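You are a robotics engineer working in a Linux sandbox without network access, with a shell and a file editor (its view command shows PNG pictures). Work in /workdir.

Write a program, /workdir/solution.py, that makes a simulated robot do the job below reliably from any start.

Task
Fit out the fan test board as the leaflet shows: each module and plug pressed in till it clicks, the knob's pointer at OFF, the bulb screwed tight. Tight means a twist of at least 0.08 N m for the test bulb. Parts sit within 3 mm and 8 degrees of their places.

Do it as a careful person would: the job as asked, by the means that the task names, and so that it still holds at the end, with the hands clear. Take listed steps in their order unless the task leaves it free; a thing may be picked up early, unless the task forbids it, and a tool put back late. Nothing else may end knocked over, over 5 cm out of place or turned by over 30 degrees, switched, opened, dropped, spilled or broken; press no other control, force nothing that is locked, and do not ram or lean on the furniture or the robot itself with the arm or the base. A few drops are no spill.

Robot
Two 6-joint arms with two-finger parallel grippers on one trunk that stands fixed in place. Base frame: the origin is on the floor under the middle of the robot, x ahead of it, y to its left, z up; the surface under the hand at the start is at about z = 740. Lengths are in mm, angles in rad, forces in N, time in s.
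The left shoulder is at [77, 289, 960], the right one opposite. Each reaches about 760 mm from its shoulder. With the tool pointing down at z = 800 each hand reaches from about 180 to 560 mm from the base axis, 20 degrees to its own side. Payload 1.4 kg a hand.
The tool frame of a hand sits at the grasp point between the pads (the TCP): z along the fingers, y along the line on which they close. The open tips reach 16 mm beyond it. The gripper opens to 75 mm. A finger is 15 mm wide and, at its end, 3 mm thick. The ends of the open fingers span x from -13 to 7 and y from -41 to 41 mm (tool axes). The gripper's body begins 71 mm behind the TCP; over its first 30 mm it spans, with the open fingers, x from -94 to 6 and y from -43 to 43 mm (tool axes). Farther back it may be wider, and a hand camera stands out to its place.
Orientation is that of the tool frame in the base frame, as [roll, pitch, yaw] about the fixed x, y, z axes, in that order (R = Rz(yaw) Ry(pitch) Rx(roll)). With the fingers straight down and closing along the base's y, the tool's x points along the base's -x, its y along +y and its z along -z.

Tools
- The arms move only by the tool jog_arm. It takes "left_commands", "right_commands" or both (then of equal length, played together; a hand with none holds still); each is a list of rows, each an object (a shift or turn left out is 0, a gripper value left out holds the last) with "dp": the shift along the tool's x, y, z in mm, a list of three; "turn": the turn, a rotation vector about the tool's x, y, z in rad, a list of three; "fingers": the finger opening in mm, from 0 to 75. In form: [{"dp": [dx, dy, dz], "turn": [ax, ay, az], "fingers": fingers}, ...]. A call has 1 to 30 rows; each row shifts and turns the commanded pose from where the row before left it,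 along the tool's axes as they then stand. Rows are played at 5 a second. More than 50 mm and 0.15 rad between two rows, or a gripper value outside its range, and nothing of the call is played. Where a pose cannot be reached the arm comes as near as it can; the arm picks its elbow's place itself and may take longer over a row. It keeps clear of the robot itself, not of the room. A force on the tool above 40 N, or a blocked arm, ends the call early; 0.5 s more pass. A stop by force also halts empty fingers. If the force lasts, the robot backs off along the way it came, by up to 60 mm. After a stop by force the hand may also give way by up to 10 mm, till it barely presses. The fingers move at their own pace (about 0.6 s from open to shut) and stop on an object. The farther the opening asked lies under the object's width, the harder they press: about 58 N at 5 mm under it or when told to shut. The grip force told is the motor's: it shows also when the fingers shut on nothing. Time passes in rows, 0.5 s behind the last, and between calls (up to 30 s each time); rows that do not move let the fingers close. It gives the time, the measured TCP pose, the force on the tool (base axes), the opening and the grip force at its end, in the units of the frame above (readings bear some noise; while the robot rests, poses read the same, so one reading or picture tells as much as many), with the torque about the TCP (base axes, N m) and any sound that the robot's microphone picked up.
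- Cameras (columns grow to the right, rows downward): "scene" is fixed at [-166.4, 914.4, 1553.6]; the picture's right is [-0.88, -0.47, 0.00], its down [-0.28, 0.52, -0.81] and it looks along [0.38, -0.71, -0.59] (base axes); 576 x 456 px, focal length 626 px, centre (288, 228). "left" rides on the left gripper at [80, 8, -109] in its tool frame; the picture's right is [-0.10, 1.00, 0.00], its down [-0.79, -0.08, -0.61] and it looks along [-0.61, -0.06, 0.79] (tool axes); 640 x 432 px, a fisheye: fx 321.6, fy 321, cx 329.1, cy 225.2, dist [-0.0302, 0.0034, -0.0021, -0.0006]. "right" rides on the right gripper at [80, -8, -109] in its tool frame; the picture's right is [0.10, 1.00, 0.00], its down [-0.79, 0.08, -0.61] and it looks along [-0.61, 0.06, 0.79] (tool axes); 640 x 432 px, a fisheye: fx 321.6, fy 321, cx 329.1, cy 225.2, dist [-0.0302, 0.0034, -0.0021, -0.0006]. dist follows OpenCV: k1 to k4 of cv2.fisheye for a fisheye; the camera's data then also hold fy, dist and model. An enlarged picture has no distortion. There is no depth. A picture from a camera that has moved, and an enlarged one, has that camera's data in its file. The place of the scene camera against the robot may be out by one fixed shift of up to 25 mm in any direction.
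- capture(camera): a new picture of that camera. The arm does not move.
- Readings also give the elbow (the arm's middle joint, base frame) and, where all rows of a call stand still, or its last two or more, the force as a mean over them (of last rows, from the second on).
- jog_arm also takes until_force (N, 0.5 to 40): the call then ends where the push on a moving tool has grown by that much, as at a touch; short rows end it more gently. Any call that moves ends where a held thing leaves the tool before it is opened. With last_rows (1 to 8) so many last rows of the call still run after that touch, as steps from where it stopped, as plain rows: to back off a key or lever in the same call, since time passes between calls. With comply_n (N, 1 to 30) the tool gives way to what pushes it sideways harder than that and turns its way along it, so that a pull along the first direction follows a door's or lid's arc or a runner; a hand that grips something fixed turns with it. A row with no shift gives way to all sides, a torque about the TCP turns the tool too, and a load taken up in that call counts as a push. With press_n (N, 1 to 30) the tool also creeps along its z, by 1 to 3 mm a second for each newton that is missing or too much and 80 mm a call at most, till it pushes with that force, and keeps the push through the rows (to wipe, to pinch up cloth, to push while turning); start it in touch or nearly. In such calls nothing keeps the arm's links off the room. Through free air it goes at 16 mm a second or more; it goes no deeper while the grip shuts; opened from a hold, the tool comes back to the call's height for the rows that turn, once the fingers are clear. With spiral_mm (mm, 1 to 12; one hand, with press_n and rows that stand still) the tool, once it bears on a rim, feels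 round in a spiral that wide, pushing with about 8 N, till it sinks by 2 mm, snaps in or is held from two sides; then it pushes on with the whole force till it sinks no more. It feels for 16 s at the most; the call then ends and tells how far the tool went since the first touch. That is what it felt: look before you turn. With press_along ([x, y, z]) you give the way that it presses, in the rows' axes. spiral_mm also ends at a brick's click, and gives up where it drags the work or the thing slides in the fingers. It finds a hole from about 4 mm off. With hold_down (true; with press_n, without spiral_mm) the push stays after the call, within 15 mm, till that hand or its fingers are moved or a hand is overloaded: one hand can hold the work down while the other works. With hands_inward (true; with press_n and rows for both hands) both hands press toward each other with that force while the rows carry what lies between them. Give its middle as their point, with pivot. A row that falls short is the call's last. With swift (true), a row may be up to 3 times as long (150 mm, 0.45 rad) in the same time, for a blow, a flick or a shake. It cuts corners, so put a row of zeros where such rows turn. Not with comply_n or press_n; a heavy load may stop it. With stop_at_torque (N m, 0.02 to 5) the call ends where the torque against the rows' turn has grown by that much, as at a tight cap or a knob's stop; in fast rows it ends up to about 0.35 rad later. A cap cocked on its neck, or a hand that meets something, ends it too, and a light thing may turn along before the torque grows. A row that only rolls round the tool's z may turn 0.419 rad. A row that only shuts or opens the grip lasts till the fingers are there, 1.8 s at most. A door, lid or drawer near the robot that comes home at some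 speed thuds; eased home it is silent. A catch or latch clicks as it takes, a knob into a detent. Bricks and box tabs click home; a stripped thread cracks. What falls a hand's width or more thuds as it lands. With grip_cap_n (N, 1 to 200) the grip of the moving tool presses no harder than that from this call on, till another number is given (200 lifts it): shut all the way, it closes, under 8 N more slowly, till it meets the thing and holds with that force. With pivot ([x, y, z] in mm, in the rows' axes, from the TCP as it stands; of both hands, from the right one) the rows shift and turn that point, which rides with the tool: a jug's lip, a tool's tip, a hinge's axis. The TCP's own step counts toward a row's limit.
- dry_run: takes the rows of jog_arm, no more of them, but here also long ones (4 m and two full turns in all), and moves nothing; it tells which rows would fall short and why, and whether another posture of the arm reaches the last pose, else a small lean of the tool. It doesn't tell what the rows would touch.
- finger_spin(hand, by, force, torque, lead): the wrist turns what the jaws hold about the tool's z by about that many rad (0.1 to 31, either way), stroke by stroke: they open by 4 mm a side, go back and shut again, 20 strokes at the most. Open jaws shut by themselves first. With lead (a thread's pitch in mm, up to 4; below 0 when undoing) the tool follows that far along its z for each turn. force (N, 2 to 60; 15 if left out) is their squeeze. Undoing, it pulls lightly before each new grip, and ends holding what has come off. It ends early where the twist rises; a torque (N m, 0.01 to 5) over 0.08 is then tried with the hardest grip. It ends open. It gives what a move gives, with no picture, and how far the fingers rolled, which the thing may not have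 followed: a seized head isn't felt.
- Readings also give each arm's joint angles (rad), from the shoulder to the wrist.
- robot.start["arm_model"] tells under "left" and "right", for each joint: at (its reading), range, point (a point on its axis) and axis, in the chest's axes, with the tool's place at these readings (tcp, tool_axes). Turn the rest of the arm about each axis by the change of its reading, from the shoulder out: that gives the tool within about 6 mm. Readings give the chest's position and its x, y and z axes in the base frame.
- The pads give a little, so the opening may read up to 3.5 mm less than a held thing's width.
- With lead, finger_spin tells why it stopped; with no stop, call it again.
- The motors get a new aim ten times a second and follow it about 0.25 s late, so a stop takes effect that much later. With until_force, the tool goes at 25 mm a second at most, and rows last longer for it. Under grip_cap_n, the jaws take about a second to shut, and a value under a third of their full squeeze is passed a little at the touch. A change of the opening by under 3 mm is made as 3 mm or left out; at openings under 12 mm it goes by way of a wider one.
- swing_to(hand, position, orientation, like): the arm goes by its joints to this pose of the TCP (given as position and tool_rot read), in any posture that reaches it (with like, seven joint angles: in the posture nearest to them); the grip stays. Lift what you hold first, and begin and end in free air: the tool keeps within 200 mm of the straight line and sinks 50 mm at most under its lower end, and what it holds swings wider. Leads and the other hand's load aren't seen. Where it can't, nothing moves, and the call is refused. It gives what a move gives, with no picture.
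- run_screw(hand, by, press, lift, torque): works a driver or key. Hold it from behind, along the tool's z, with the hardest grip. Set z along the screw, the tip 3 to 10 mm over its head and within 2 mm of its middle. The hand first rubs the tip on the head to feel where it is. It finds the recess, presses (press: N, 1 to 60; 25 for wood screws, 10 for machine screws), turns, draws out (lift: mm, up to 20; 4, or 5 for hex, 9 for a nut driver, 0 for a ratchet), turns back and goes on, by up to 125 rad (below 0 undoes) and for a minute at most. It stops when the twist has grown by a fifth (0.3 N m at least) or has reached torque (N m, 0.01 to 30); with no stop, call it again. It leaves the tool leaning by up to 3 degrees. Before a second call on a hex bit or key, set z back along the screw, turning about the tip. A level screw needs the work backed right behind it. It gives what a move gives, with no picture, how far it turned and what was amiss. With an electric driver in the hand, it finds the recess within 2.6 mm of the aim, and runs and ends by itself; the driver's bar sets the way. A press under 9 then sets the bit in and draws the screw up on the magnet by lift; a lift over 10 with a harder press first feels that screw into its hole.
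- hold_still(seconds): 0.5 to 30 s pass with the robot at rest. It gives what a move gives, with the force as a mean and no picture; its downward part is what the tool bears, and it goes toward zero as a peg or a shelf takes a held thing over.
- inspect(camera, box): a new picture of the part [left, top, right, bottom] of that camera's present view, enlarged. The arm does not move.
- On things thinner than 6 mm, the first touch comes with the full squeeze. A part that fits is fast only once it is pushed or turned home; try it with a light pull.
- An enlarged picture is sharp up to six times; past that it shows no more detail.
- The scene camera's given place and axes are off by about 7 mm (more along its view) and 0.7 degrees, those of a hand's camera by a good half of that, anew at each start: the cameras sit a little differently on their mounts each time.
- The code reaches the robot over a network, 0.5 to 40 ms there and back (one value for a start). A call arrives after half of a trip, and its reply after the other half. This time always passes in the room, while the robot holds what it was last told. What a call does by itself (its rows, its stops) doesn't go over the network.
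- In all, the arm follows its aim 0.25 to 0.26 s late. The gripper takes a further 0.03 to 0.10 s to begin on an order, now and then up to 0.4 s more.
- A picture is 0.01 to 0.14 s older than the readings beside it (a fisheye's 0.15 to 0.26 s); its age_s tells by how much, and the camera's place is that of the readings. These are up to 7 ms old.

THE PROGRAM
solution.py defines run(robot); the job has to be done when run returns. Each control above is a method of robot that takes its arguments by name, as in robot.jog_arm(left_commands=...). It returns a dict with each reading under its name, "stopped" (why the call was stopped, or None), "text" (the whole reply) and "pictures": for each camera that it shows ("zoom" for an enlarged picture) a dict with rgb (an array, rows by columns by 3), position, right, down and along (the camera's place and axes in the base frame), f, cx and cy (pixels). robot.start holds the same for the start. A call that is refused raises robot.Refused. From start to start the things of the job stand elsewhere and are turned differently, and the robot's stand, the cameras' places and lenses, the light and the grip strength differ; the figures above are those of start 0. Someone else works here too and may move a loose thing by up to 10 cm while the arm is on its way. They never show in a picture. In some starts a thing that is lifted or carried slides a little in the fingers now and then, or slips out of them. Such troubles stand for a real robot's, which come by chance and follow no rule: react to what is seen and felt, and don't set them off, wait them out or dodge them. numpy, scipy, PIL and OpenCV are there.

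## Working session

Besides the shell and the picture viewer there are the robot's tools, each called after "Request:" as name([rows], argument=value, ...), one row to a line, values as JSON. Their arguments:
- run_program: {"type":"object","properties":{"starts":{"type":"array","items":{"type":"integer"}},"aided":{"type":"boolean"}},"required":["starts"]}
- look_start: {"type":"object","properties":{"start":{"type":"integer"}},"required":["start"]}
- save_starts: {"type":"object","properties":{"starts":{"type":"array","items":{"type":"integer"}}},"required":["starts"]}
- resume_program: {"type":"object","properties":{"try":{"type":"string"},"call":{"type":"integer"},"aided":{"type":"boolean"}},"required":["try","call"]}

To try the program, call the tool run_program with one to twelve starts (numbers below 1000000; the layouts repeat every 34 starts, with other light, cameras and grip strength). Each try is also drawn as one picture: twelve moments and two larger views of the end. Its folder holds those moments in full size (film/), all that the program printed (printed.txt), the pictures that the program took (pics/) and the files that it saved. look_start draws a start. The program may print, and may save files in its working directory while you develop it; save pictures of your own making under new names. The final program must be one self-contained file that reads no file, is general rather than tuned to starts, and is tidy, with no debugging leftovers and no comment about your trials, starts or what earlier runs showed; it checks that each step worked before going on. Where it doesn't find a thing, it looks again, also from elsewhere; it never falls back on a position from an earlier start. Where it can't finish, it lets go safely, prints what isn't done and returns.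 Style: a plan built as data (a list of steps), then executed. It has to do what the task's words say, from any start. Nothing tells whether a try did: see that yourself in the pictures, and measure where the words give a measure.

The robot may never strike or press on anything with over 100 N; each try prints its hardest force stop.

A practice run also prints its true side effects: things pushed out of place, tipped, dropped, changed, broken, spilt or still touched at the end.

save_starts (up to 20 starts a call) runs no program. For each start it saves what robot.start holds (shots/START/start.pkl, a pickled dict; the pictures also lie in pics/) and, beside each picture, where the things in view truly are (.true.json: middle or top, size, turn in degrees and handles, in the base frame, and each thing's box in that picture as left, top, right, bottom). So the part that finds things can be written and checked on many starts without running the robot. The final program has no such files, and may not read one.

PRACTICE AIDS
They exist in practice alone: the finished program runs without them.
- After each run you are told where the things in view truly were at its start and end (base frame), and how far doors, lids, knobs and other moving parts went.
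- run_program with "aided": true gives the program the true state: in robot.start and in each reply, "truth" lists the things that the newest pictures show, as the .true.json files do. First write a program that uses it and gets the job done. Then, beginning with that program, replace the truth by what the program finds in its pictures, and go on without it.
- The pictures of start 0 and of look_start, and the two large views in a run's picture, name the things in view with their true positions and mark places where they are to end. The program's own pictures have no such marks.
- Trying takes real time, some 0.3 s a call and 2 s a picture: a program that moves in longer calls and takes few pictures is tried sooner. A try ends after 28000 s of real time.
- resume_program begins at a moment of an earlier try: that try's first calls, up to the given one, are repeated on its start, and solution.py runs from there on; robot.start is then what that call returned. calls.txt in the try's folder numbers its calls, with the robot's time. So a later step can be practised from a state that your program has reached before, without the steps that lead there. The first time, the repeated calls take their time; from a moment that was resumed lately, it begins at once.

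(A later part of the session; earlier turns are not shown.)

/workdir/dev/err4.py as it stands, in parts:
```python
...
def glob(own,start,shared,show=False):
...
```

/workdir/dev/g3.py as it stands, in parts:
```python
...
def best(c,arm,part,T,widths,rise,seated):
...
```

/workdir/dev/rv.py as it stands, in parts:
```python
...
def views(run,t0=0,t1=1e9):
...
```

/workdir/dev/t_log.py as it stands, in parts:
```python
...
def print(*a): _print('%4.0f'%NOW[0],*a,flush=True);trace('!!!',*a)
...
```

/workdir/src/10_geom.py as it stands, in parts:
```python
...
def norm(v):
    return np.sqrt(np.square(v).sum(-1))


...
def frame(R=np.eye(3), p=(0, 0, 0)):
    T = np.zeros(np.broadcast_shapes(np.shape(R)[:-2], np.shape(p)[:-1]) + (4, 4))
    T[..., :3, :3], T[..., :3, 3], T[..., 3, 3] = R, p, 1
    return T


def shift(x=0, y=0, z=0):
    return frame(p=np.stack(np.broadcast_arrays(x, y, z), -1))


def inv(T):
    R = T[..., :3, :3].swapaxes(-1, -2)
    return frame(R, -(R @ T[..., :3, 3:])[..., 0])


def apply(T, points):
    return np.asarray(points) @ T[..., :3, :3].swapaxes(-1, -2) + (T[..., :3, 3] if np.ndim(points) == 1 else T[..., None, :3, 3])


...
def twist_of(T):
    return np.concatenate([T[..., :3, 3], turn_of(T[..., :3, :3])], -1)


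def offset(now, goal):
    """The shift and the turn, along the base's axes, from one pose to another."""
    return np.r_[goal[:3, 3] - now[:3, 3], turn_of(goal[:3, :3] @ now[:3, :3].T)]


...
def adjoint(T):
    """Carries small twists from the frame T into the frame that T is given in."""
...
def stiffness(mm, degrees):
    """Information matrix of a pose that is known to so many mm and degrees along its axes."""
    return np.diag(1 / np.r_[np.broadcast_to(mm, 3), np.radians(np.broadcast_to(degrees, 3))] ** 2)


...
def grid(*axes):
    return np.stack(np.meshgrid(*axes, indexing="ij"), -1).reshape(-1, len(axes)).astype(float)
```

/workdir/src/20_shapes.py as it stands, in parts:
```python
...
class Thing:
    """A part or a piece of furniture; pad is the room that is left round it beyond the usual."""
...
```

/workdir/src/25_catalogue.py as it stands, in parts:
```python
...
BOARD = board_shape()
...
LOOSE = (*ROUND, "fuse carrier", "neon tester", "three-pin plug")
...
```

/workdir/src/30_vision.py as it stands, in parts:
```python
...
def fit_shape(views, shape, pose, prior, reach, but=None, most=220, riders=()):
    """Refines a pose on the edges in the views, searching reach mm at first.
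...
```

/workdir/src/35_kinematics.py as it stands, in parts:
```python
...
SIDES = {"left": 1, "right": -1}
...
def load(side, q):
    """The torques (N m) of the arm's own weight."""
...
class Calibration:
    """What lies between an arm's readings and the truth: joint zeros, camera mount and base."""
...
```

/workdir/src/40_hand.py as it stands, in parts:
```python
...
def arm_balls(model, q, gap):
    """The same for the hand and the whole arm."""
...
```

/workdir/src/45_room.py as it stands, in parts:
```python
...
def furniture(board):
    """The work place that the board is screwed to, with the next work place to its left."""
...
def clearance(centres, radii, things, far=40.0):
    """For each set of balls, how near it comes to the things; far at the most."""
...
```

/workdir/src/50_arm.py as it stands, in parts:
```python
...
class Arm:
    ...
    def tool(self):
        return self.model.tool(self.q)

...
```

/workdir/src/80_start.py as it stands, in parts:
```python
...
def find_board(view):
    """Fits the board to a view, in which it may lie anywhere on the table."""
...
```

View /workdir/tmp/m.png

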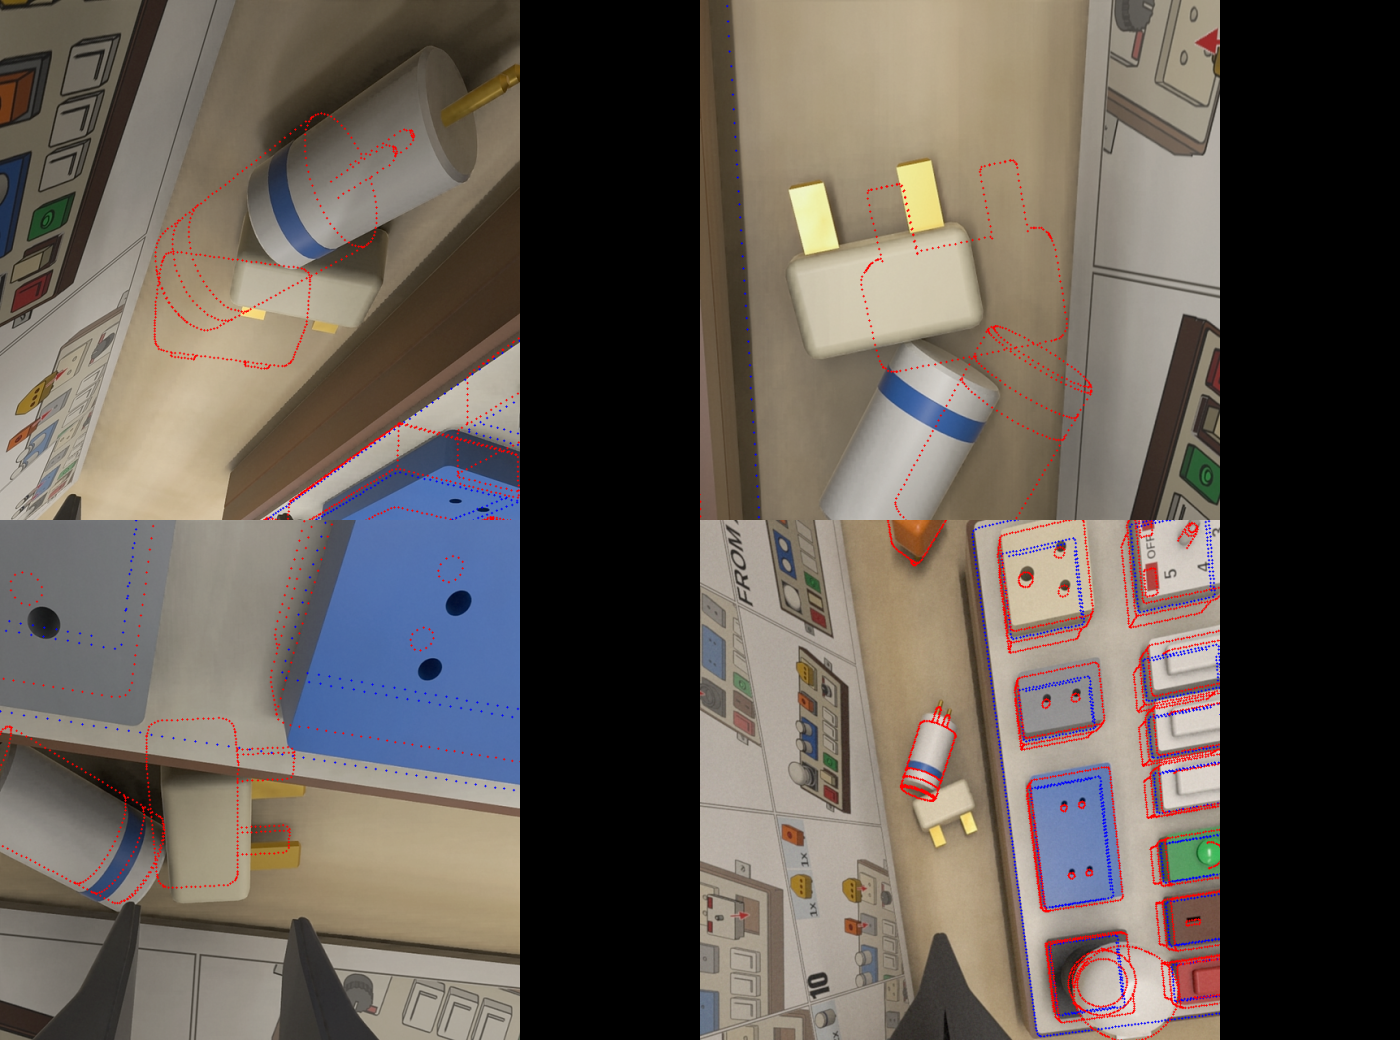

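```bash
cd /workdir && grep -h " rms " runs/03[02]_start*/trace.txt | cut -c1-110; grep " reg " runs/032_start17/trace.txt | awk 'NR%3==0' | cut -c1-70 | head -30; python3 - <<'EOF'
from dev.lib import *
np.set_printoptions(precision=1,suppress=True,linewidth=170)
L=pickle.load(open('runs/032_start17/log.pkl','rb'))
print({h:np.round(e*np.r_[[57.3]*6,[1]*(len(e)-6)],2) for h,e in L['errors'].items()})
for c in L['calls']:
    t=c['reply']['time_s']
    if 985<=t<=993 or 1030<t<1039 or 1155<t<1161:
        h=c['hand'];print('%.1f'%t,h[0],'q',np.degrees(c['q']),'cmd-q',np.degrees(c['cmd']-c['q']),c['reply'][h+'_wrist_force'])
EOF
cat src/35_kinematics.py | sed -n 1,115p
```

```text
  84 18 rms [0.7 0.5 0.4 0.2 0.1 0.1] [518.5 -26. ] -90.4
  81 17 rms [0.4 0.2 0.4 0.1 0.1 0.1] [523.6  83.6] -89.5
  89 18 rms [0.7 0.7 0.5 0.2 0.1 0.1] [422.6  22.2] -90.8
  87 18 rms [0.5 0.3 0.3 0.1 0.1 0. ] [528.6  28.2] -89.9
  81 18 rms [0.5 0.3 0.2 0.1 0.1 0.1] [577.9  27.7] -90.1
  86 17 rms [0.6 1.5 0.8 0.2 0.1 0.1] [464.3  84.9] -88.5
  84 14 rms [0.5 0.4 0.3 0.2 0.1 0.1] [436.4 -49.4] -87.1
  82 18 rms [0.5 0.3 0.3 0.1 0.1 0.1] [531.1 -86.8] -91.5
  87 18 rms [0.4 0.3 0.2 0.1 0.1 0.1] [477.5  75.9] -90.1
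  81 18 rms [0.5 0.6 0.5 0.1 0.1 0.1] [480.  -18.2] -89.8
  83 18 rms [0.5 0.5 0.2 0.1 0.1 0.1] [576.2  34.7] -89.0
  86 18 rms [0.4 0.2 0.3 0.1 0.1 0.1] [476.2  30. ] -89.9
  86 18 rms [0.5 0.4 0.3 0.1 0.1 0.1] [477.7  24.3] -90.5
  83 18 rms [0.6 0.4 0.3 0.1 0.1 0.1] [518.2 -25.8] -90.4
  88 18 rms [0.4 0.3 0.3 0.1 0.1 0.1] [422.3  21.8] -90.8
  85 18 rms [1.2 1.  1.3 0.2 0.2 0.1] [521.5 -19.6] -89.4
  86 15 rms [0.4 0.6 0.4 0.1 0.1 0.1] [436.1 -48.5] -87.1
  86 15 rms [0.5 0.5 0.5 0.2 0.1 0. ] [472.6   6.6] -92.7
  80 18 rms [0.5 0.6 0.4 0.1 0.1 0.1] [478.1  62.9] -91.8
  90 17 rms [0.4 0.4 0.3 0.1 0.1 0.1] [423.2  18.3] -91.4
  84 15 rms [0.5 1.5 1.1 0.2 0.1 0.1] [460.2  79.5] -89.4
  82 18 rms [0.3 0.4 0.3 0.1 0.1 0.1] [479.6 -17.5] -89.7
  82 18 rms [0.5 0.4 0.5 0.1 0.1 0.1] [575.8  34.9] -89.0
  88 18 rms [0.5 0.3 0.4 0.1 0.1 0.1] [476.   83.1] -89.0
 205 reg 0.83 [-0.4  0.4 -0.9  0.   0.1  0. ]
 294 reg 0.81 [-1.5 -0.8  0.3  0.1 -0.   0. ]
 371 reg 0.82 [-2.  -0.4  0.7  0.1  0.2  0. ]
 422 reg 0.83 [-0.3 -1.6  0.9 -0.2 -0.1 -0.1]
 467 reg 0.81 [-1.6 -1.1  0.2 -0.2 -0.1 -0. ]
 482 reg 0.80 [-1.6 -0.6  1.4 -0.1 -0.1  0.1]
 548 reg 0.85 [-1.  -1.1  0.3 -0.1 -0.  -0. ]
 590 reg 0.83 [-1.6 -1.1  0.9 -0.1 -0.1 -0.1]
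 665 reg 0.83 [-1.7 -0.2  0.9 -0.   0.2 -0.1]
 712 reg 0.83 [-0.2 -1.3 -0.4 -0.1  0.3  0.1]
 788 reg 0.75 [-0.2 -0.5 -0.1  0.2  0.1 -0. ]
 850 reg 0.75 [-0.  -0.2 -0.2  0.2  0.1  0.1]
 916 reg 0.75 [-0.2 -0.4  0.2  0.2  0.1  0. ]
 966 reg 0.76 [-0.1  0.2  0.2  0.2  0.1 -0. ]
1493 reg 0.82 [-0.9 -0.   0.5  0.1  0.  -0.1]
1502 reg 0.74 [ 0.6 -1.5  1.  -0.   0.   0.1]
1574 reg 0.70 [ 0.9 -0.2  0.1 -0.2  0.2 -0.1]
1582 reg 0.80 [-0.3  0.5  0.4  0.1 -0.1 -0. ]
1590 reg 0.70 [ 0.6  0.2 -0.6 -0.1  0.3 -0. ]
1593 reg 0.75 [ 0.2  0.8  1.   0.1 -0.2 -0. ]
1669 reg 0.85 [-1.5 -0.9  0.2 -0.   0.1 -0. ]
{'left': array([-2.3,  0.2,  0.8,  1.7,  1.8,  0.3, -5.7, -3.2, -1.2,  0. , -0. ,  0. ,  2.1,  1.9, -3.9,  0. , -0. ]), 'right': array([ 3.2, -0.6, -0.5, -5.2, -0.3,  2.3, -1. , -0.2, -0.3,  0. , -0. ,  0. , -2.1, -1.9, -2.2, -0. ,  0. ])}
986.5 l q [-20.1 -19.9 110.5  76.1  90.   -0.1] cmd-q [-0.  -0.3  0.6 -0.3  0.2  0.1] [1.0, -0.3, 0.2]
987.2 l q [-20.3 -19.9 110.5  76.1  90.   -0.1] cmd-q [ 0.3 -0.2  0.1 -0.2  0.2  0. ] [0.5, 0.0, -0.3]
992.1 r q [ 15.3  70.2  34.3  74.1  51.1 -86.1] cmd-q [ 0.3 -0.4  2.5 -0.6 -0.  -0.2] [4.2, 0.5, 2.3]
1032.3 l q [-19.8 -20.3 110.9  76.   90.2   0. ] cmd-q [-0.4  0.   0.2 -0.1 -0.1  0. ] [0.1, -0.4, -0.1]
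1033.0 l q [-20.  -20.2 110.9  76.   90.2   0. ] cmd-q [ 0.2 -0.2  0.1 -0.2  0.2  0. ] [0.7, -0.1, 0.5]
1037.5 r q [ 12.9  65.2  35.7  81.9  80.2 103.9] cmd-q [ 0.3  0.1  1.9 -1.8  0.  -0. ] [4.5, -0.1, 1.4]
1155.7 l q [-20.1 -19.9 110.7  76.1  90.2   0.2] cmd-q [ 0.3 -0.1 -0.  -0.1  0.1  0. ] [0.0, 0.3, -0.3]
1159.7 r q [22.8 65.2 41.  66.  90.6 15.1] cmd-q [-0.  -0.1  1.5 -0.5 -0.1 -0.2] [2.9, 0.5, 0.2]
# ---------------------------------------------------------------- the arms' geometry

SIDES = {"left": 1, "right": -1}
DOWN = np.diag([-1.0, 1.0, -1.0])
JOINT_LOW = np.array([-2.5, -1.45, 0.5, -1.49, 0.1, -2.01])
JOINT_HIGH = np.array([1.12, 1.98, 2.95, 1.49, 3.04, 2.01])
FOREARM, FOREARM_RISE = math.hypot(245, 60), math.atan2(60, 245)
GEAR_GIVE = np.radians([0, 0.05, 0, 0.31, 0.88, 0])


def chain(side, q):
    """The tool's pose, and a point and the axis of each joint, at the joint angles q."""
    R1 = rz(-side * q[..., 0])
    R2, R3, R4 = (R1 @ ry(q[..., 1:k + 2].sum(-1) - k * np.pi / 2) for k in range(3))
    R6 = R4 @ rx(side * (q[..., 4] - np.pi / 2)) @ rz(side * q[..., 5])
    p1 = np.broadcast_to([60, 300.0 * side, 960], R1.shape[:-1])
    p2 = p1 + 20 * R1[..., 0]
    p3 = p2 + 264 * R2[..., 2]
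    p4 = p3 + R3 @ [245, 0, 60]
    p5 = p4 - 74 * R4[..., 2]
    axes = [-side * R1[..., 2], R1[..., 1], R1[..., 1], R1[..., 1], side * R4[..., 0], side * R6[..., 2]]
    return frame(R6 @ DOWN, p5 + R6 @ [-44, 0, -166.3]), np.stack([p1, p2, p3, p4, p5, p5], -2), np.stack(axes, -2)


def angles(side, T):
    """The joint angles, elbow up, that give the tool's pose T; NaN beyond the arm's length."""
    wrist = apply(T, [-44, 0, -166.3]) - [60, 300.0 * side, 960]
    bearing = heading(wrist)
    R = rz(-bearing) @ T[..., :3, :3] @ DOWN
    pitch, roll = np.arctan2(R[..., 0, 2], R[..., 2, 2]), -np.arcsin(np.clip(R[..., 1, 2], -1, 1))
    spin = heading((rx(-roll) @ ry(-pitch) @ R)[..., 0])
    out, up = norm(wrist[..., :2]) - 20 + 74 * np.sin(pitch), wrist[..., 2] + 74 * np.cos(pitch)
    cosine = (out * out + up * up - 264 ** 2 - FOREARM ** 2) / (2 * 264 * FOREARM)
    bend = np.arccos(np.where(abs(cosine) < 1, cosine, np.nan))
    shoulder = np.arctan2(out, up) - np.arctan2(FOREARM * np.sin(bend), 264 + FOREARM * cosine)
    elbow = bend + FOREARM_RISE
    return np.stack([-side * bearing, shoulder, elbow, wrap(pitch - shoulder - elbow + np.pi), side * roll + np.pi / 2, side * spin], -1)


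def jacobian(side, q, point=(0, 0, 0)):
    """How a point of the tool's frame shifts, and the tool turns, with each joint."""
    T, points, axes = chain(side, q)
    return np.concatenate([np.cross(axes, apply(T, point)[..., None, :] - points), axes], -1).swapaxes(-1, -2)


def load(side, q):
    """The torques (N m) of the arm's own weight."""
    T, points, axes = chain(side, q)
    weights = np.triu(np.tile([0, 1.4, 1.0, 0.47, 0.4, 0.8], (6, 1))) * 9.81e-3
    centres = np.concatenate([(points[..., :-1, :] + points[..., 1:, :]) / 2, apply(T, [[-38, 0, -100]])], -2)
    moments = weights @ centres - weights.sum(1)[:, None] * points
    return axes[..., 1] * moments[..., 0] - axes[..., 0] * moments[..., 1]


def sag(side, q):
    """How far the gears give under that weight."""
    torque = load(side, q)
    return GEAR_GIVE * torque + np.radians([0, 0, 0, 0.11, 0, 0]) * np.tanh(torque / 0.05)


def pointing(position, yaw=0.0, tilt=0.0):
    """A tool pose with the fingers closing level, leaning by tilt from straight down towards yaw."""
    return frame(rz(yaw) @ ry(-tilt) @ DOWN, position)


class Calibration:
    """What lies between an arm's readings and the truth: joint zeros, camera mount and base."""

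    SPREAD = np.r_[np.radians([1.5, 1, 1, 3, 1.5, 1.5]), 1.5, 1.5, 5, np.radians([0.3] * 3), 3, 3, 5, np.radians([0.4, 0.5])]

    def __init__(self, side, errors=np.zeros(17)):
        self.side, self.errors = side, errors
        right, along = unit(np.array([-0.0979 * side, 0.9952, 0])), unit(np.array([-0.6095, -0.06 * side, 0.7905]))
        down = unit(np.cross(along, right))
        self.mount = frame(np.c_[np.cross(down, along), down, along], [80, 8 * side, -109.3]) @ twist(errors[6:12])
        shoulder = shift(60, 300 * side, 960)
        self.base = shoulder @ twist(np.r_[errors[12:16], errors[16] + math.radians(-1.2), 0]) @ inv(shoulder)

    def tool(self, q):
        return self.base @ chain(self.side, q + self.errors[:6] + sag(self.side, q))[0]

    def joints(self, T):
        """The joint readings at which the tool truly has the pose T; NaN out of reach."""
        q = angles(self.side, inv(self.base) @ T) - self.errors[:6]
        q = q - sag(self.side, q)
        return np.where(((q > JOINT_LOW) & (q < JOINT_HIGH)).all(-1, keepdims=True), q, np.nan)


Sighting = namedtuple("Sighting", "hand q seen information")


def calibrate(sightings, board):
    """Fits both arms' errors and the level board's pose to sightings of the board."""
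    def misfit(hand, errors, moved):
        model = Calibration(SIDES[hand], errors)
        q, seen = (np.array([s[k] for s in sightings if s.hand == hand]) for k in (1, 2))
        return twist_of(inv(model.tool(q) @ model.mount @ seen) @ board @ frame(rz(moved[3]), moved[:3]))

    x, step, slop = np.zeros(38), 1e-5, np.radians([0.08, 0.04, 0.04, 0.04, 0.05, 0.05])
    spread = np.r_[Calibration.SPREAD, Calibration.SPREAD, 100, 100, 1e-3, 1]
    for _ in range(5):
        normal, push = np.diag(1 / spread ** 2), -x / spread ** 2
        for k, hand in enumerate(SIDES):
            index = np.r_[np.arange(17) + 17 * k, 34:38]
            r = np.stack([misfit(hand, y[:17], y[17:]) for y in x[index] + np.vstack([np.zeros(21), np.eye(21) * step])], -1)
            for s, off, J in zip([s for s in sightings if s.hand == hand], r[..., 0], (r[..., 1:] - r[..., :1]) / step):
                W = np.linalg.inv(np.linalg.inv(s.information) + J[:, :6] * slop ** 2 @ J[:, :6].T)
                W = W / (1 + off @ W @ off / 12)
                normal[np.ix_(index, index)] += J.T @ W @ J
                push[index] -= J.T @ W @ off
        x = x + np.linalg.solve(normal, push)
    models = {hand: Calibration(side, x[17 * k:17 * k + 17]) for k, (hand, side) in enumerate(SIDES.items())}
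    return models, board @ frame(rz(x[37]), x[34:37])
```

```bash
cd /workdir && cat > dev/c7.py <<'EOF'
"""calibration shots of a run: score, joints, residual"""
from dev.rv import *
np.set_printoptions(precision=1,suppress=True,linewidth=170)
for run in sys.argv[1:]:
    L,V=views(run,0,92);b=L['board'];print(run)
    for v in V[1:]:
        m=v.shot;M=Calibration(SIDES[m['hand']],L['errors'][m['hand']]);f=find_board(v);seen=inv(v.camera)@f.pose
        r=twist_of(inv(b)@M.tool(m['q'])@M.mount@seen)
        print('%3.0f'%m['time'],m['hand'][0],'%.2f/%.2f'%(f.score,f.shown),np.degrees(m['q']).round(0),np.r_[r[:3],np.degrees(r[3:])])
EOF
python3 -m dev.c7 032_start17 032_start9 032_start11| cut -c1-120
```

```text
032_start17
 10 l 0.84/0.98 [41. 30. 81. 49. 88. -3.] [ 0.2 -0.1  0.2 -0.  -0.  -0.1]
 13 l 0.53/1.00 [ 61.   3. 118.  29. 117.  39.] [11.8  8.2 -6.   1.3  0.8  1. ]
 15 l 0.41/1.00 [ 39.  -8. 131.  18.  85.  -4.] [48.6  7.6 -9.6  2.3  1.6  1.3]
 18 l 0.36/0.94 [ 19.   7. 114.  35.  57. -49.] [43.3  0.3 -4.   1.1  2.3  1.1]
 21 l 0.88/0.98 [ 13.  39.  66.  76.  49. -92.] [ 0.4 -0.3  0.2  0.  -0.  -0.1]
 25 l 0.88/0.97 [  61.   51.   51.   73.  109. -104.] [-0.1  0.6  0.2  0.2  0.2  0.1]
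 34 l 0.87/0.92 [ 61.  50.  55.  76. 129.  91.] [ 0.5  0.  -0.1 -0.  -0.1 -0. ]
 40 l 0.79/0.65 [ 19.  31.  93.  46.  61. 111.] [-0.4  0.3  0.2  0.3 -0.1  0.1]
 43 l 0.88/0.90 [ 24.  51.  44.  81.  60. 100.] [-0.7 -1.3 -1.2 -0.3  0.2  0.1]
 52 r 0.91/1.00 [ -5. -19. 137.  35.  60. -43.] [-1.1 -0.9  0.1 -0.   0.1  0.3]
 54 r 0.77/1.00 [21. 23. 89. 58. 88. -9.] [ 0.1  0.3  0.4  0.1 -0.  -0.1]
 57 r 0.88/1.00 [ 45. -20. 138.  27. 108.  25.] [ 0.2 -0.7  0.1  0.  -0.2  0. ]
 61 r 0.90/1.00 [ 61.  24.  90.  67. 129.  91.] [ 0.1  0.8 -0.2  0.   0.2 -0. ]
 65 r 0.79/0.70 [ 23.  33.  74.  73.  90. 113.] [ 0.1  0.4 -0.3  0.2 -0.2 -0.1]
 68 r 0.84/0.81 [-10.   1. 115.  53.  62. 113.] [ 0.5 -0.6 -0.5 -0.1  0.  -0. ]
 78 r 0.84/0.88 [ 54.  50.  59.  84. 116. -63.] [-0.4 -0.3  0.3 -0.2  0.   0.2]
 81 r 0.84/0.99 [  53.   11.  121.   37.  117. -115.] [ 0.2  0.5  0.  -0.3 -0.  -0.1]
 86 r 0.86/0.95 [ -14.   29.   84.   80.   52. -108.] [-0.6  0.  -0.1  0.   0.  -0. ]
 90 r 0.82/0.40 [ 57.  21.  89.  83.  97. -48.] [-0.9 -0.9  0.7 -0.2  0.1  0.2]
032_start9
 10 l 0.78/1.00 [27. 27. 85. 48. 88. -3.] [-0.1 -0.1  0.3 -0.2 -0.   0. ]
 13 l 0.87/1.00 [ -2.  -7. 128.  30.  62. -39.] [ 0.5 -0.3 -0.7 -0.1 -0.  -0.2]
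 16 l 0.81/1.00 [ 25. -17. 137.  21.  96.   8.] [ 0.  -0.4  0.3 -0.   0.  -0. ]
 18 l 0.79/1.00 [ 53.  15. 102.  45. 126.  62.] [ 0.1 -0.1  0.6  0.  -0.  -0. ]
 22 l 0.80/0.82 [ 40.  49.  57.  82. 129. 103.] [-1.   0.3 -0.6 -0.   0.2  0.2]
 26 l 0.88/0.78 [-8. 43. 59. 85. 60. 81.] [-0.3  0.5 -0.2  0.1 -0.2  0. ]
 34 l 0.86/1.00 [ -11.   41.   65.   84.   50. -104.] [ 1.4 -0.3 -0.2  0.  -0.1 -0. ]
 38 l 0.90/1.00 [  36.   38.   53.   85.   99. -115.] [ 0.  -0.1  0.4  0.4  0.   0. ]
 42 l 0.89/0.98 [  43.   20.  109.   42.  118. -110.] [ 0.2  0.  -0.   0.   0.   0. ]
 54 r 0.88/0.97 [ 14.  19.  99.  41.  55. -54.] [-0.3  0.3  0.2  0.1  0.1 -0. ]
 57 r 0.91/1.00 [ 30.   1. 122.  18.  80. -11.] [ 0.1 -0.1 -0.2 -0.   0.   0. ]
 60 r 0.83/0.97 [42. 35. 78. 37. 88. -3.] [ 0.3 -0.1 -0.2 -0.1 -0.   0. ]
 63 r 0.87/0.99 [ 57.  19.  98.  39. 122.  50.] [ 0.2  0.   0.4  0.  -0.  -0.1]
 66 r 0.90/0.98 [ 54.  56.  45.  74. 129.  83.] [-0.3  0.1  0.2  0.   0.1  0. ]
 70 r 0.81/0.73 [ 20.  48.  40.  84.  70. 111.] [-0.6 -0.4  0.2  0.1  0.   0. ]
 79 r 0.87/0.97 [ 17.  55.  47.  76.  49. -87.] [ 0.   0.5 -0.6  0.1 -0.  -0. ]
 86 r 0.86/0.98 [  56.   36.   84.   49.  117. -112.] [-0.1 -0.1  0.1 -0.1 -0.1  0. ]
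 88 r 0.87/0.99 [  62.   52.   39.   80.  118. -105.] [ 0.5 -0.4 -0.4 -0.3 -0.  -0. ]
032_start11
 10 l 0.82/0.99 [28. 30. 79. 61. 89. -2.] [ 0.2  0.   0.1  0.1  0.1 -0. ]
 13 l 0.90/1.00 [ 53.  -8. 128.  34. 120.  47.] [-0.1 -0.3  0.3  0.   0.   0. ]
 18 l 0.78/0.69 [  1.  18. 112.  42.  61. 109.] [ 0.   0.1 -0.1  0.1 -0.1  0. ]
 21 l 0.87/0.93 [ 9. 43. 57. 84. 60. 83.] [-0.2  0.3  0.1  0.3 -0.1  0. ]
 25 l 0.80/1.00 [ 50.  48.  52.  82. 119.  96.] [-0.2  0.2  0.1 -0.   0.   0.1]
 30 l 0.94/1.00 [ 11. -19. 138.  27.  68. -28.] [ 0.6 -0.3 -0.3 -0.1 -0.1 -0.2]
 34 l 0.85/1.00 [ -5.  25.  89.  71.  50. -97.] [ 0.6 -0.1 -0.3 -0.1 -0.1  0. ]
 39 l 0.87/1.00 [  54.    4.  112.   53.  117. -114.] [-0.2 -0.   0.1 -0.2  0.   0.1]
 42 l 0.86/0.94 [ 59.  50.  60.  78. 118. -74.] [-0.1 -0.   0.  -0.2  0.1 -0. ]
 53 r 0.77/0.98 [41. 21. 81. 58. 88. -3.] [ 0.   0.5  0.6 -0.1  0.1 -0. ]
 55 r 0.88/1.00 [ 15.  -6. 128.  28.  62. -37.] [-0.8  0.2 -0.2  0.   0.1  0.2]
 58 r 0.82/1.00 [ 39.   2. 131.   8.  95.   7.] [ 0.4  0.5 -0.3 -0.   0.   0. ]
 63 r 0.85/1.00 [ 61.   5. 116.  38. 124.  54.] [-0.4 -0.7  0.1  0.  -0.   0.1]
 66 r 0.89/0.90 [ 56.  52.  51.  85. 129. 104.] [ 0.4  0.2 -0.3 -0.1 -0.1 -0. ]
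 70 r 0.86/0.85 [ 8. 43. 58. 84. 60. 82.] [-0.8 -0.5  0.1  0.1  0.1  0.1]
 80 r 0.88/0.99 [ 52.  50.  48.  81.  99. -98.] [-0.2 -0.2  0.2  0.3 -0.1 -0. ]
 84 r 0.86/1.00 [   5.   41.   65.   84.   50. -103.] [ 0.5  0.4 -0.5 -0.  -0.  -0.2]
 88 r 0.87/0.99 [  58.   22.  106.   43.  118. -109.] [ 0.  -0.2  0.   0.1 -0.1 -0. ]
```

```bash
cd /workdir && cat > dev/c8.py <<'EOF'
"""picture's own camera place against the last reading"""
from dev.lib import *
np.set_printoptions(precision=1,suppress=True,linewidth=170)
for run in sys.argv[1:]:
    run='/workdir/runs/'+run;L=pickle.load(open(run+'/log.pkl','rb'));files=sorted(glob.glob(run+'/pics/*_zoom.png'),key=lambda f:int(f.split('/')[-1].split('_')[0]));D={'left':[],'right':[]}
    for m,f in zip(L['shots'],files):
        j=json.load(open(f[:-3]+'json'));h=m['hand'];c=[c for c in L['calls'][:m['call']] if c['hand']==h][-1];r=c['reply']
        T=frame(Rotation.from_euler('xyz',r[h+'_tool_rot']).as_matrix(),r[h+'_position'])
        D[h].append(np.r_[m['time'],apply(inv(T),np.array(j['position'])),np.degrees(m['q']),np.degrees(c['cmd']-c['q'])[1:4]])
    n=0
    for h,d in D.items():
        d=np.array(d);e=norm(d[:,1:4]-np.median(d[:,1:4],0));n+=len(d)
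        for x,y in zip(d,e):
            if y>1.5: print(run[-11:],h[0],int(x[0]),'%.1f'%y,x[4:10].round(),x[10:])
    print(n,list(j.keys()))
EOF
python3 -m dev.c8 032_start17 032_start19 032_start11 032_start1 032_start5| cut -c1-150; grep -m2 -n inspect runs/032_start17/calls.txt | cut -c1-600
```

```text
189 ['position', 'right', 'down', 'along', 'f', 'cx', 'cy', 'age_s']
188 ['position', 'right', 'down', 'along', 'f', 'cx', 'cy', 'age_s']
155 ['position', 'right', 'down', 'along', 'f', 'cx', 'cy', 'age_s']
/032_start1 l 146 1.7 [-18.  45.  57.  78.  71.  84.] [-0.2  0.1 -0.2]
/032_start1 l 1209 1.7 [  31.   12.  151.  -47.   29. -110.] [-0.5  0.   0.2]
/032_start1 l 1228 1.8 [  39.   19.  149.  -58.   37. -102.] [-0.2  0.2 -0.4]
/032_start1 r 67 1.6 [ 14.  58.  39.  77.  70. 105.] [-0.8  0.9  1.2]
/032_start1 r 70 1.7 [  2.  36.  85.  50.  61. 109.] [-0.3 -0.7  0.3]
/032_start1 r 83 1.8 [ 52.  47.  48.  79. 119. -99.] [-0.3  0.6  0.2]
/032_start1 r 86 1.8 [ 62.  29.  80.  76. 109. -73.] [-0.7  0.6 -0.6]
/032_start1 r 88 1.8 [  43.   42.   58.   71.  110. -108.] [-0.1 -0.4  0.3]
/032_start1 r 101 1.7 [ 25.  35.  71.  70. 110. -96.] [-0.2 -0.5  0.3]
/032_start1 r 621 1.6 [ 37.  27. 107.  41.  75. -78.] [-0.6 -0.   0. ]
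/032_start1 r 744 1.6 [ 30.  54.  61.  59.  83. -60.] [-0.2 -0.2 -0.1]
/032_start1 r 1186 1.8 [ 19.  43.  86.  60. 119. 111.] [-0.4 -0.3  0.1]
/032_start1 r 1295 1.5 [ 26.  48.  70.  59.  89. -79.] [-0.3 -0.1 -0. ]
/032_start1 r 1417 1.7 [  51.   25.  130.   14.  120. -102.] [-0.2  0.   0.4]
/032_start1 r 1438 1.6 [21. 40. 87. 48. 44. 96.] [-0.2 -0.4 -0.2]
184 ['position', 'right', 'down', 'along', 'f', 'cx', 'cy', 'age_s']
/032_start5 l 38 1.5 [  7.  29.  97.  43.  62. 115.] [-0.4 -0.  -0.1]
/032_start5 r 67 1.6 [  61.   46.   52.   74.  118. -107.] [-0.5  0.  -0.3]
/032_start5 r 1352 1.7 [ 43.  10. 136.  23.  91. -95.] [-0.1 -0.3 -0.1]
/032_start5 r 1798 1.6 [ 47.  16. 134.  22. 109. -94.] [-0.3  0.1 -0.1]
/032_start5 r 1806 1.5 [ 46.  11. 142.  12. 106. -95.] [-0.3 -0.2 -0.2]
231 ['position', 'right', 'down', 'along', 'f', 'cx', 'cy', 'age_s']
6:6 7.1 s inspect
8:8 9.7 s inspect
```

```bash
cd /workdir && python3 - <<'EOF'
from dev.rv import *
np.set_printoptions(precision=1,suppress=True,linewidth=170)
L,V=views('032_start17',900,1700);b=L['board']
fixed=furniture(b)
for v in V:
    m=v.shot;M=Calibration(SIDES[m['hand']],L['errors'][m['hand']])
    if round(m['time']) in (992,1037,1038,1159,1160):
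        c,r=arm_balls(M,m['q'],50.)
        for t in fixed+[Thing(k,p) for k,p in m['parts']]:
            d=clearance(c[:,None],r[:,None],[t])
            if d.min()<25: print('  ',int(m['time']),t.kind,d.min().round(1),c[d.argmin()].round(),r[d.argmin()])
    if m['hand']=='right' and m['q'][2]<1.05:
        mods=[Thing(k,p) for k,p in m['parts'] if p[2,3]>760 and k not in LOOSE];v.covers=[(t,.4) for t in mods]
        A=adjoint(inv(v.camera)@b);best=max((fit_shape([v],BOARD,b@shift(x,y),A.T@stiffness(8,2)@A,8,None,600,[Thing(t.kind,b@shift(x,y)@inv(b)@t.pose) for t in mods]) for x,y in grid([-8,0,8],[-8,0,8])),key=lambda f:f.score)
        mo=b@inv(best.pose);o=offset(v.camera,mo@v.camera);c=[c for c in L['calls'][:m['call']] if c['hand']=='right'][-1]
        print(int(m['time']),'%.2f/%.2f'%(best.score,best.shown),np.degrees(m['q']).round(),np.degrees(c['cmd']-c['q'])[1:5],np.r_[o[:3],np.degrees(o[3:])])
EOF
```

```text
992 0.85/0.04 [ 15.  70.  34.  74.  51. -86.] [-0.4  2.5 -0.6 -0. ] [ 4.2 -6.4  6.5  0.9 -1.6  0.2]
996 0.73/0.13 [  39.   48.   52.   80.  109. -111.] [-0.5 -0.5 -0.   0.1] [-1.7  2.   1.7 -0.5 -0.3  0. ]
1037 0.98/0.03 [ 13.  65.  36.  82.  80. 104.] [ 0.1  1.9 -1.8  0. ] [-0.8  8.   0.1  0.   0.1  0.2]
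1040 0.67/0.27 [ 2. 58. 42. 85. 60. 93.] [-1.1  0.  -0.6 -0.1] [-4.7 -0.5 -1.7  0.1  0.2  0. ]
1078 0.81/0.07 [ 30.  50.  50.  65. 112.  42.] [ 0.5 -1.8  0.6 -0. ] [-3.5 -1.2 -2.3  0.1 -0.6 -0. ]
1084 0.73/0.03 [-21.  55.  46.  78.  61. 102.] [-0.4 -0.8  0.8  0.1] [-3.2  1.4  0.3  0.  -0.4  0.1]
1100 0.00/0.00 [-20.  50.  45.  73.  84. -19.] [ 0.2 -1.1 -0.1 -0. ] [ 8.4 -7.6  0.  -0.   0.   0. ]
1159 0.93/0.03 [23. 65. 41. 66. 91. 15.] [-0.1  1.5 -0.5 -0.1] [-6.5 -2.4 -2.3 -0.1 -1.3 -0.3]
1180 0.98/0.03 [23. 63. 48. 60. 91. 15.] [-0.  -0.8  0.6 -0.1] [-6.6 -1.4 -1.  -0.1 -1.2 -0.2]
```

```bash
cd /workdir; ls; wc -l src/*; cat build.sh
```

```text
__pycache__
build.sh
dev
kin0.py
mont.py
pics
runs
shots
snap
snap.sh
solution.py
src
start0
t.sh
tab.py
tmp
    15 src/00_head.py
    13 src/05_plan.py
    94 src/10_geom.py
   130 src/20_shapes.py
   114 src/25_catalogue.py
   125 src/30_vision.py
   115 src/35_kinematics.py
    64 src/40_hand.py
    54 src/45_room.py
   246 src/47_find.py
   223 src/50_arm.py
    43 src/55_grasp.py
    87 src/60_cell.py
   163 src/62_fetch.py
   183 src/65_plan.py
   143 src/70_sight.py
   184 src/75_hands.py
   172 src/77_fit.py
   117 src/80_start.py
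   150 src/90_main.py
  2435 total
#!/bin/sh
cd /workdir; cat src/[0-9]*.py "$@" > solution.py; python3 -m py_compile solution.py
```

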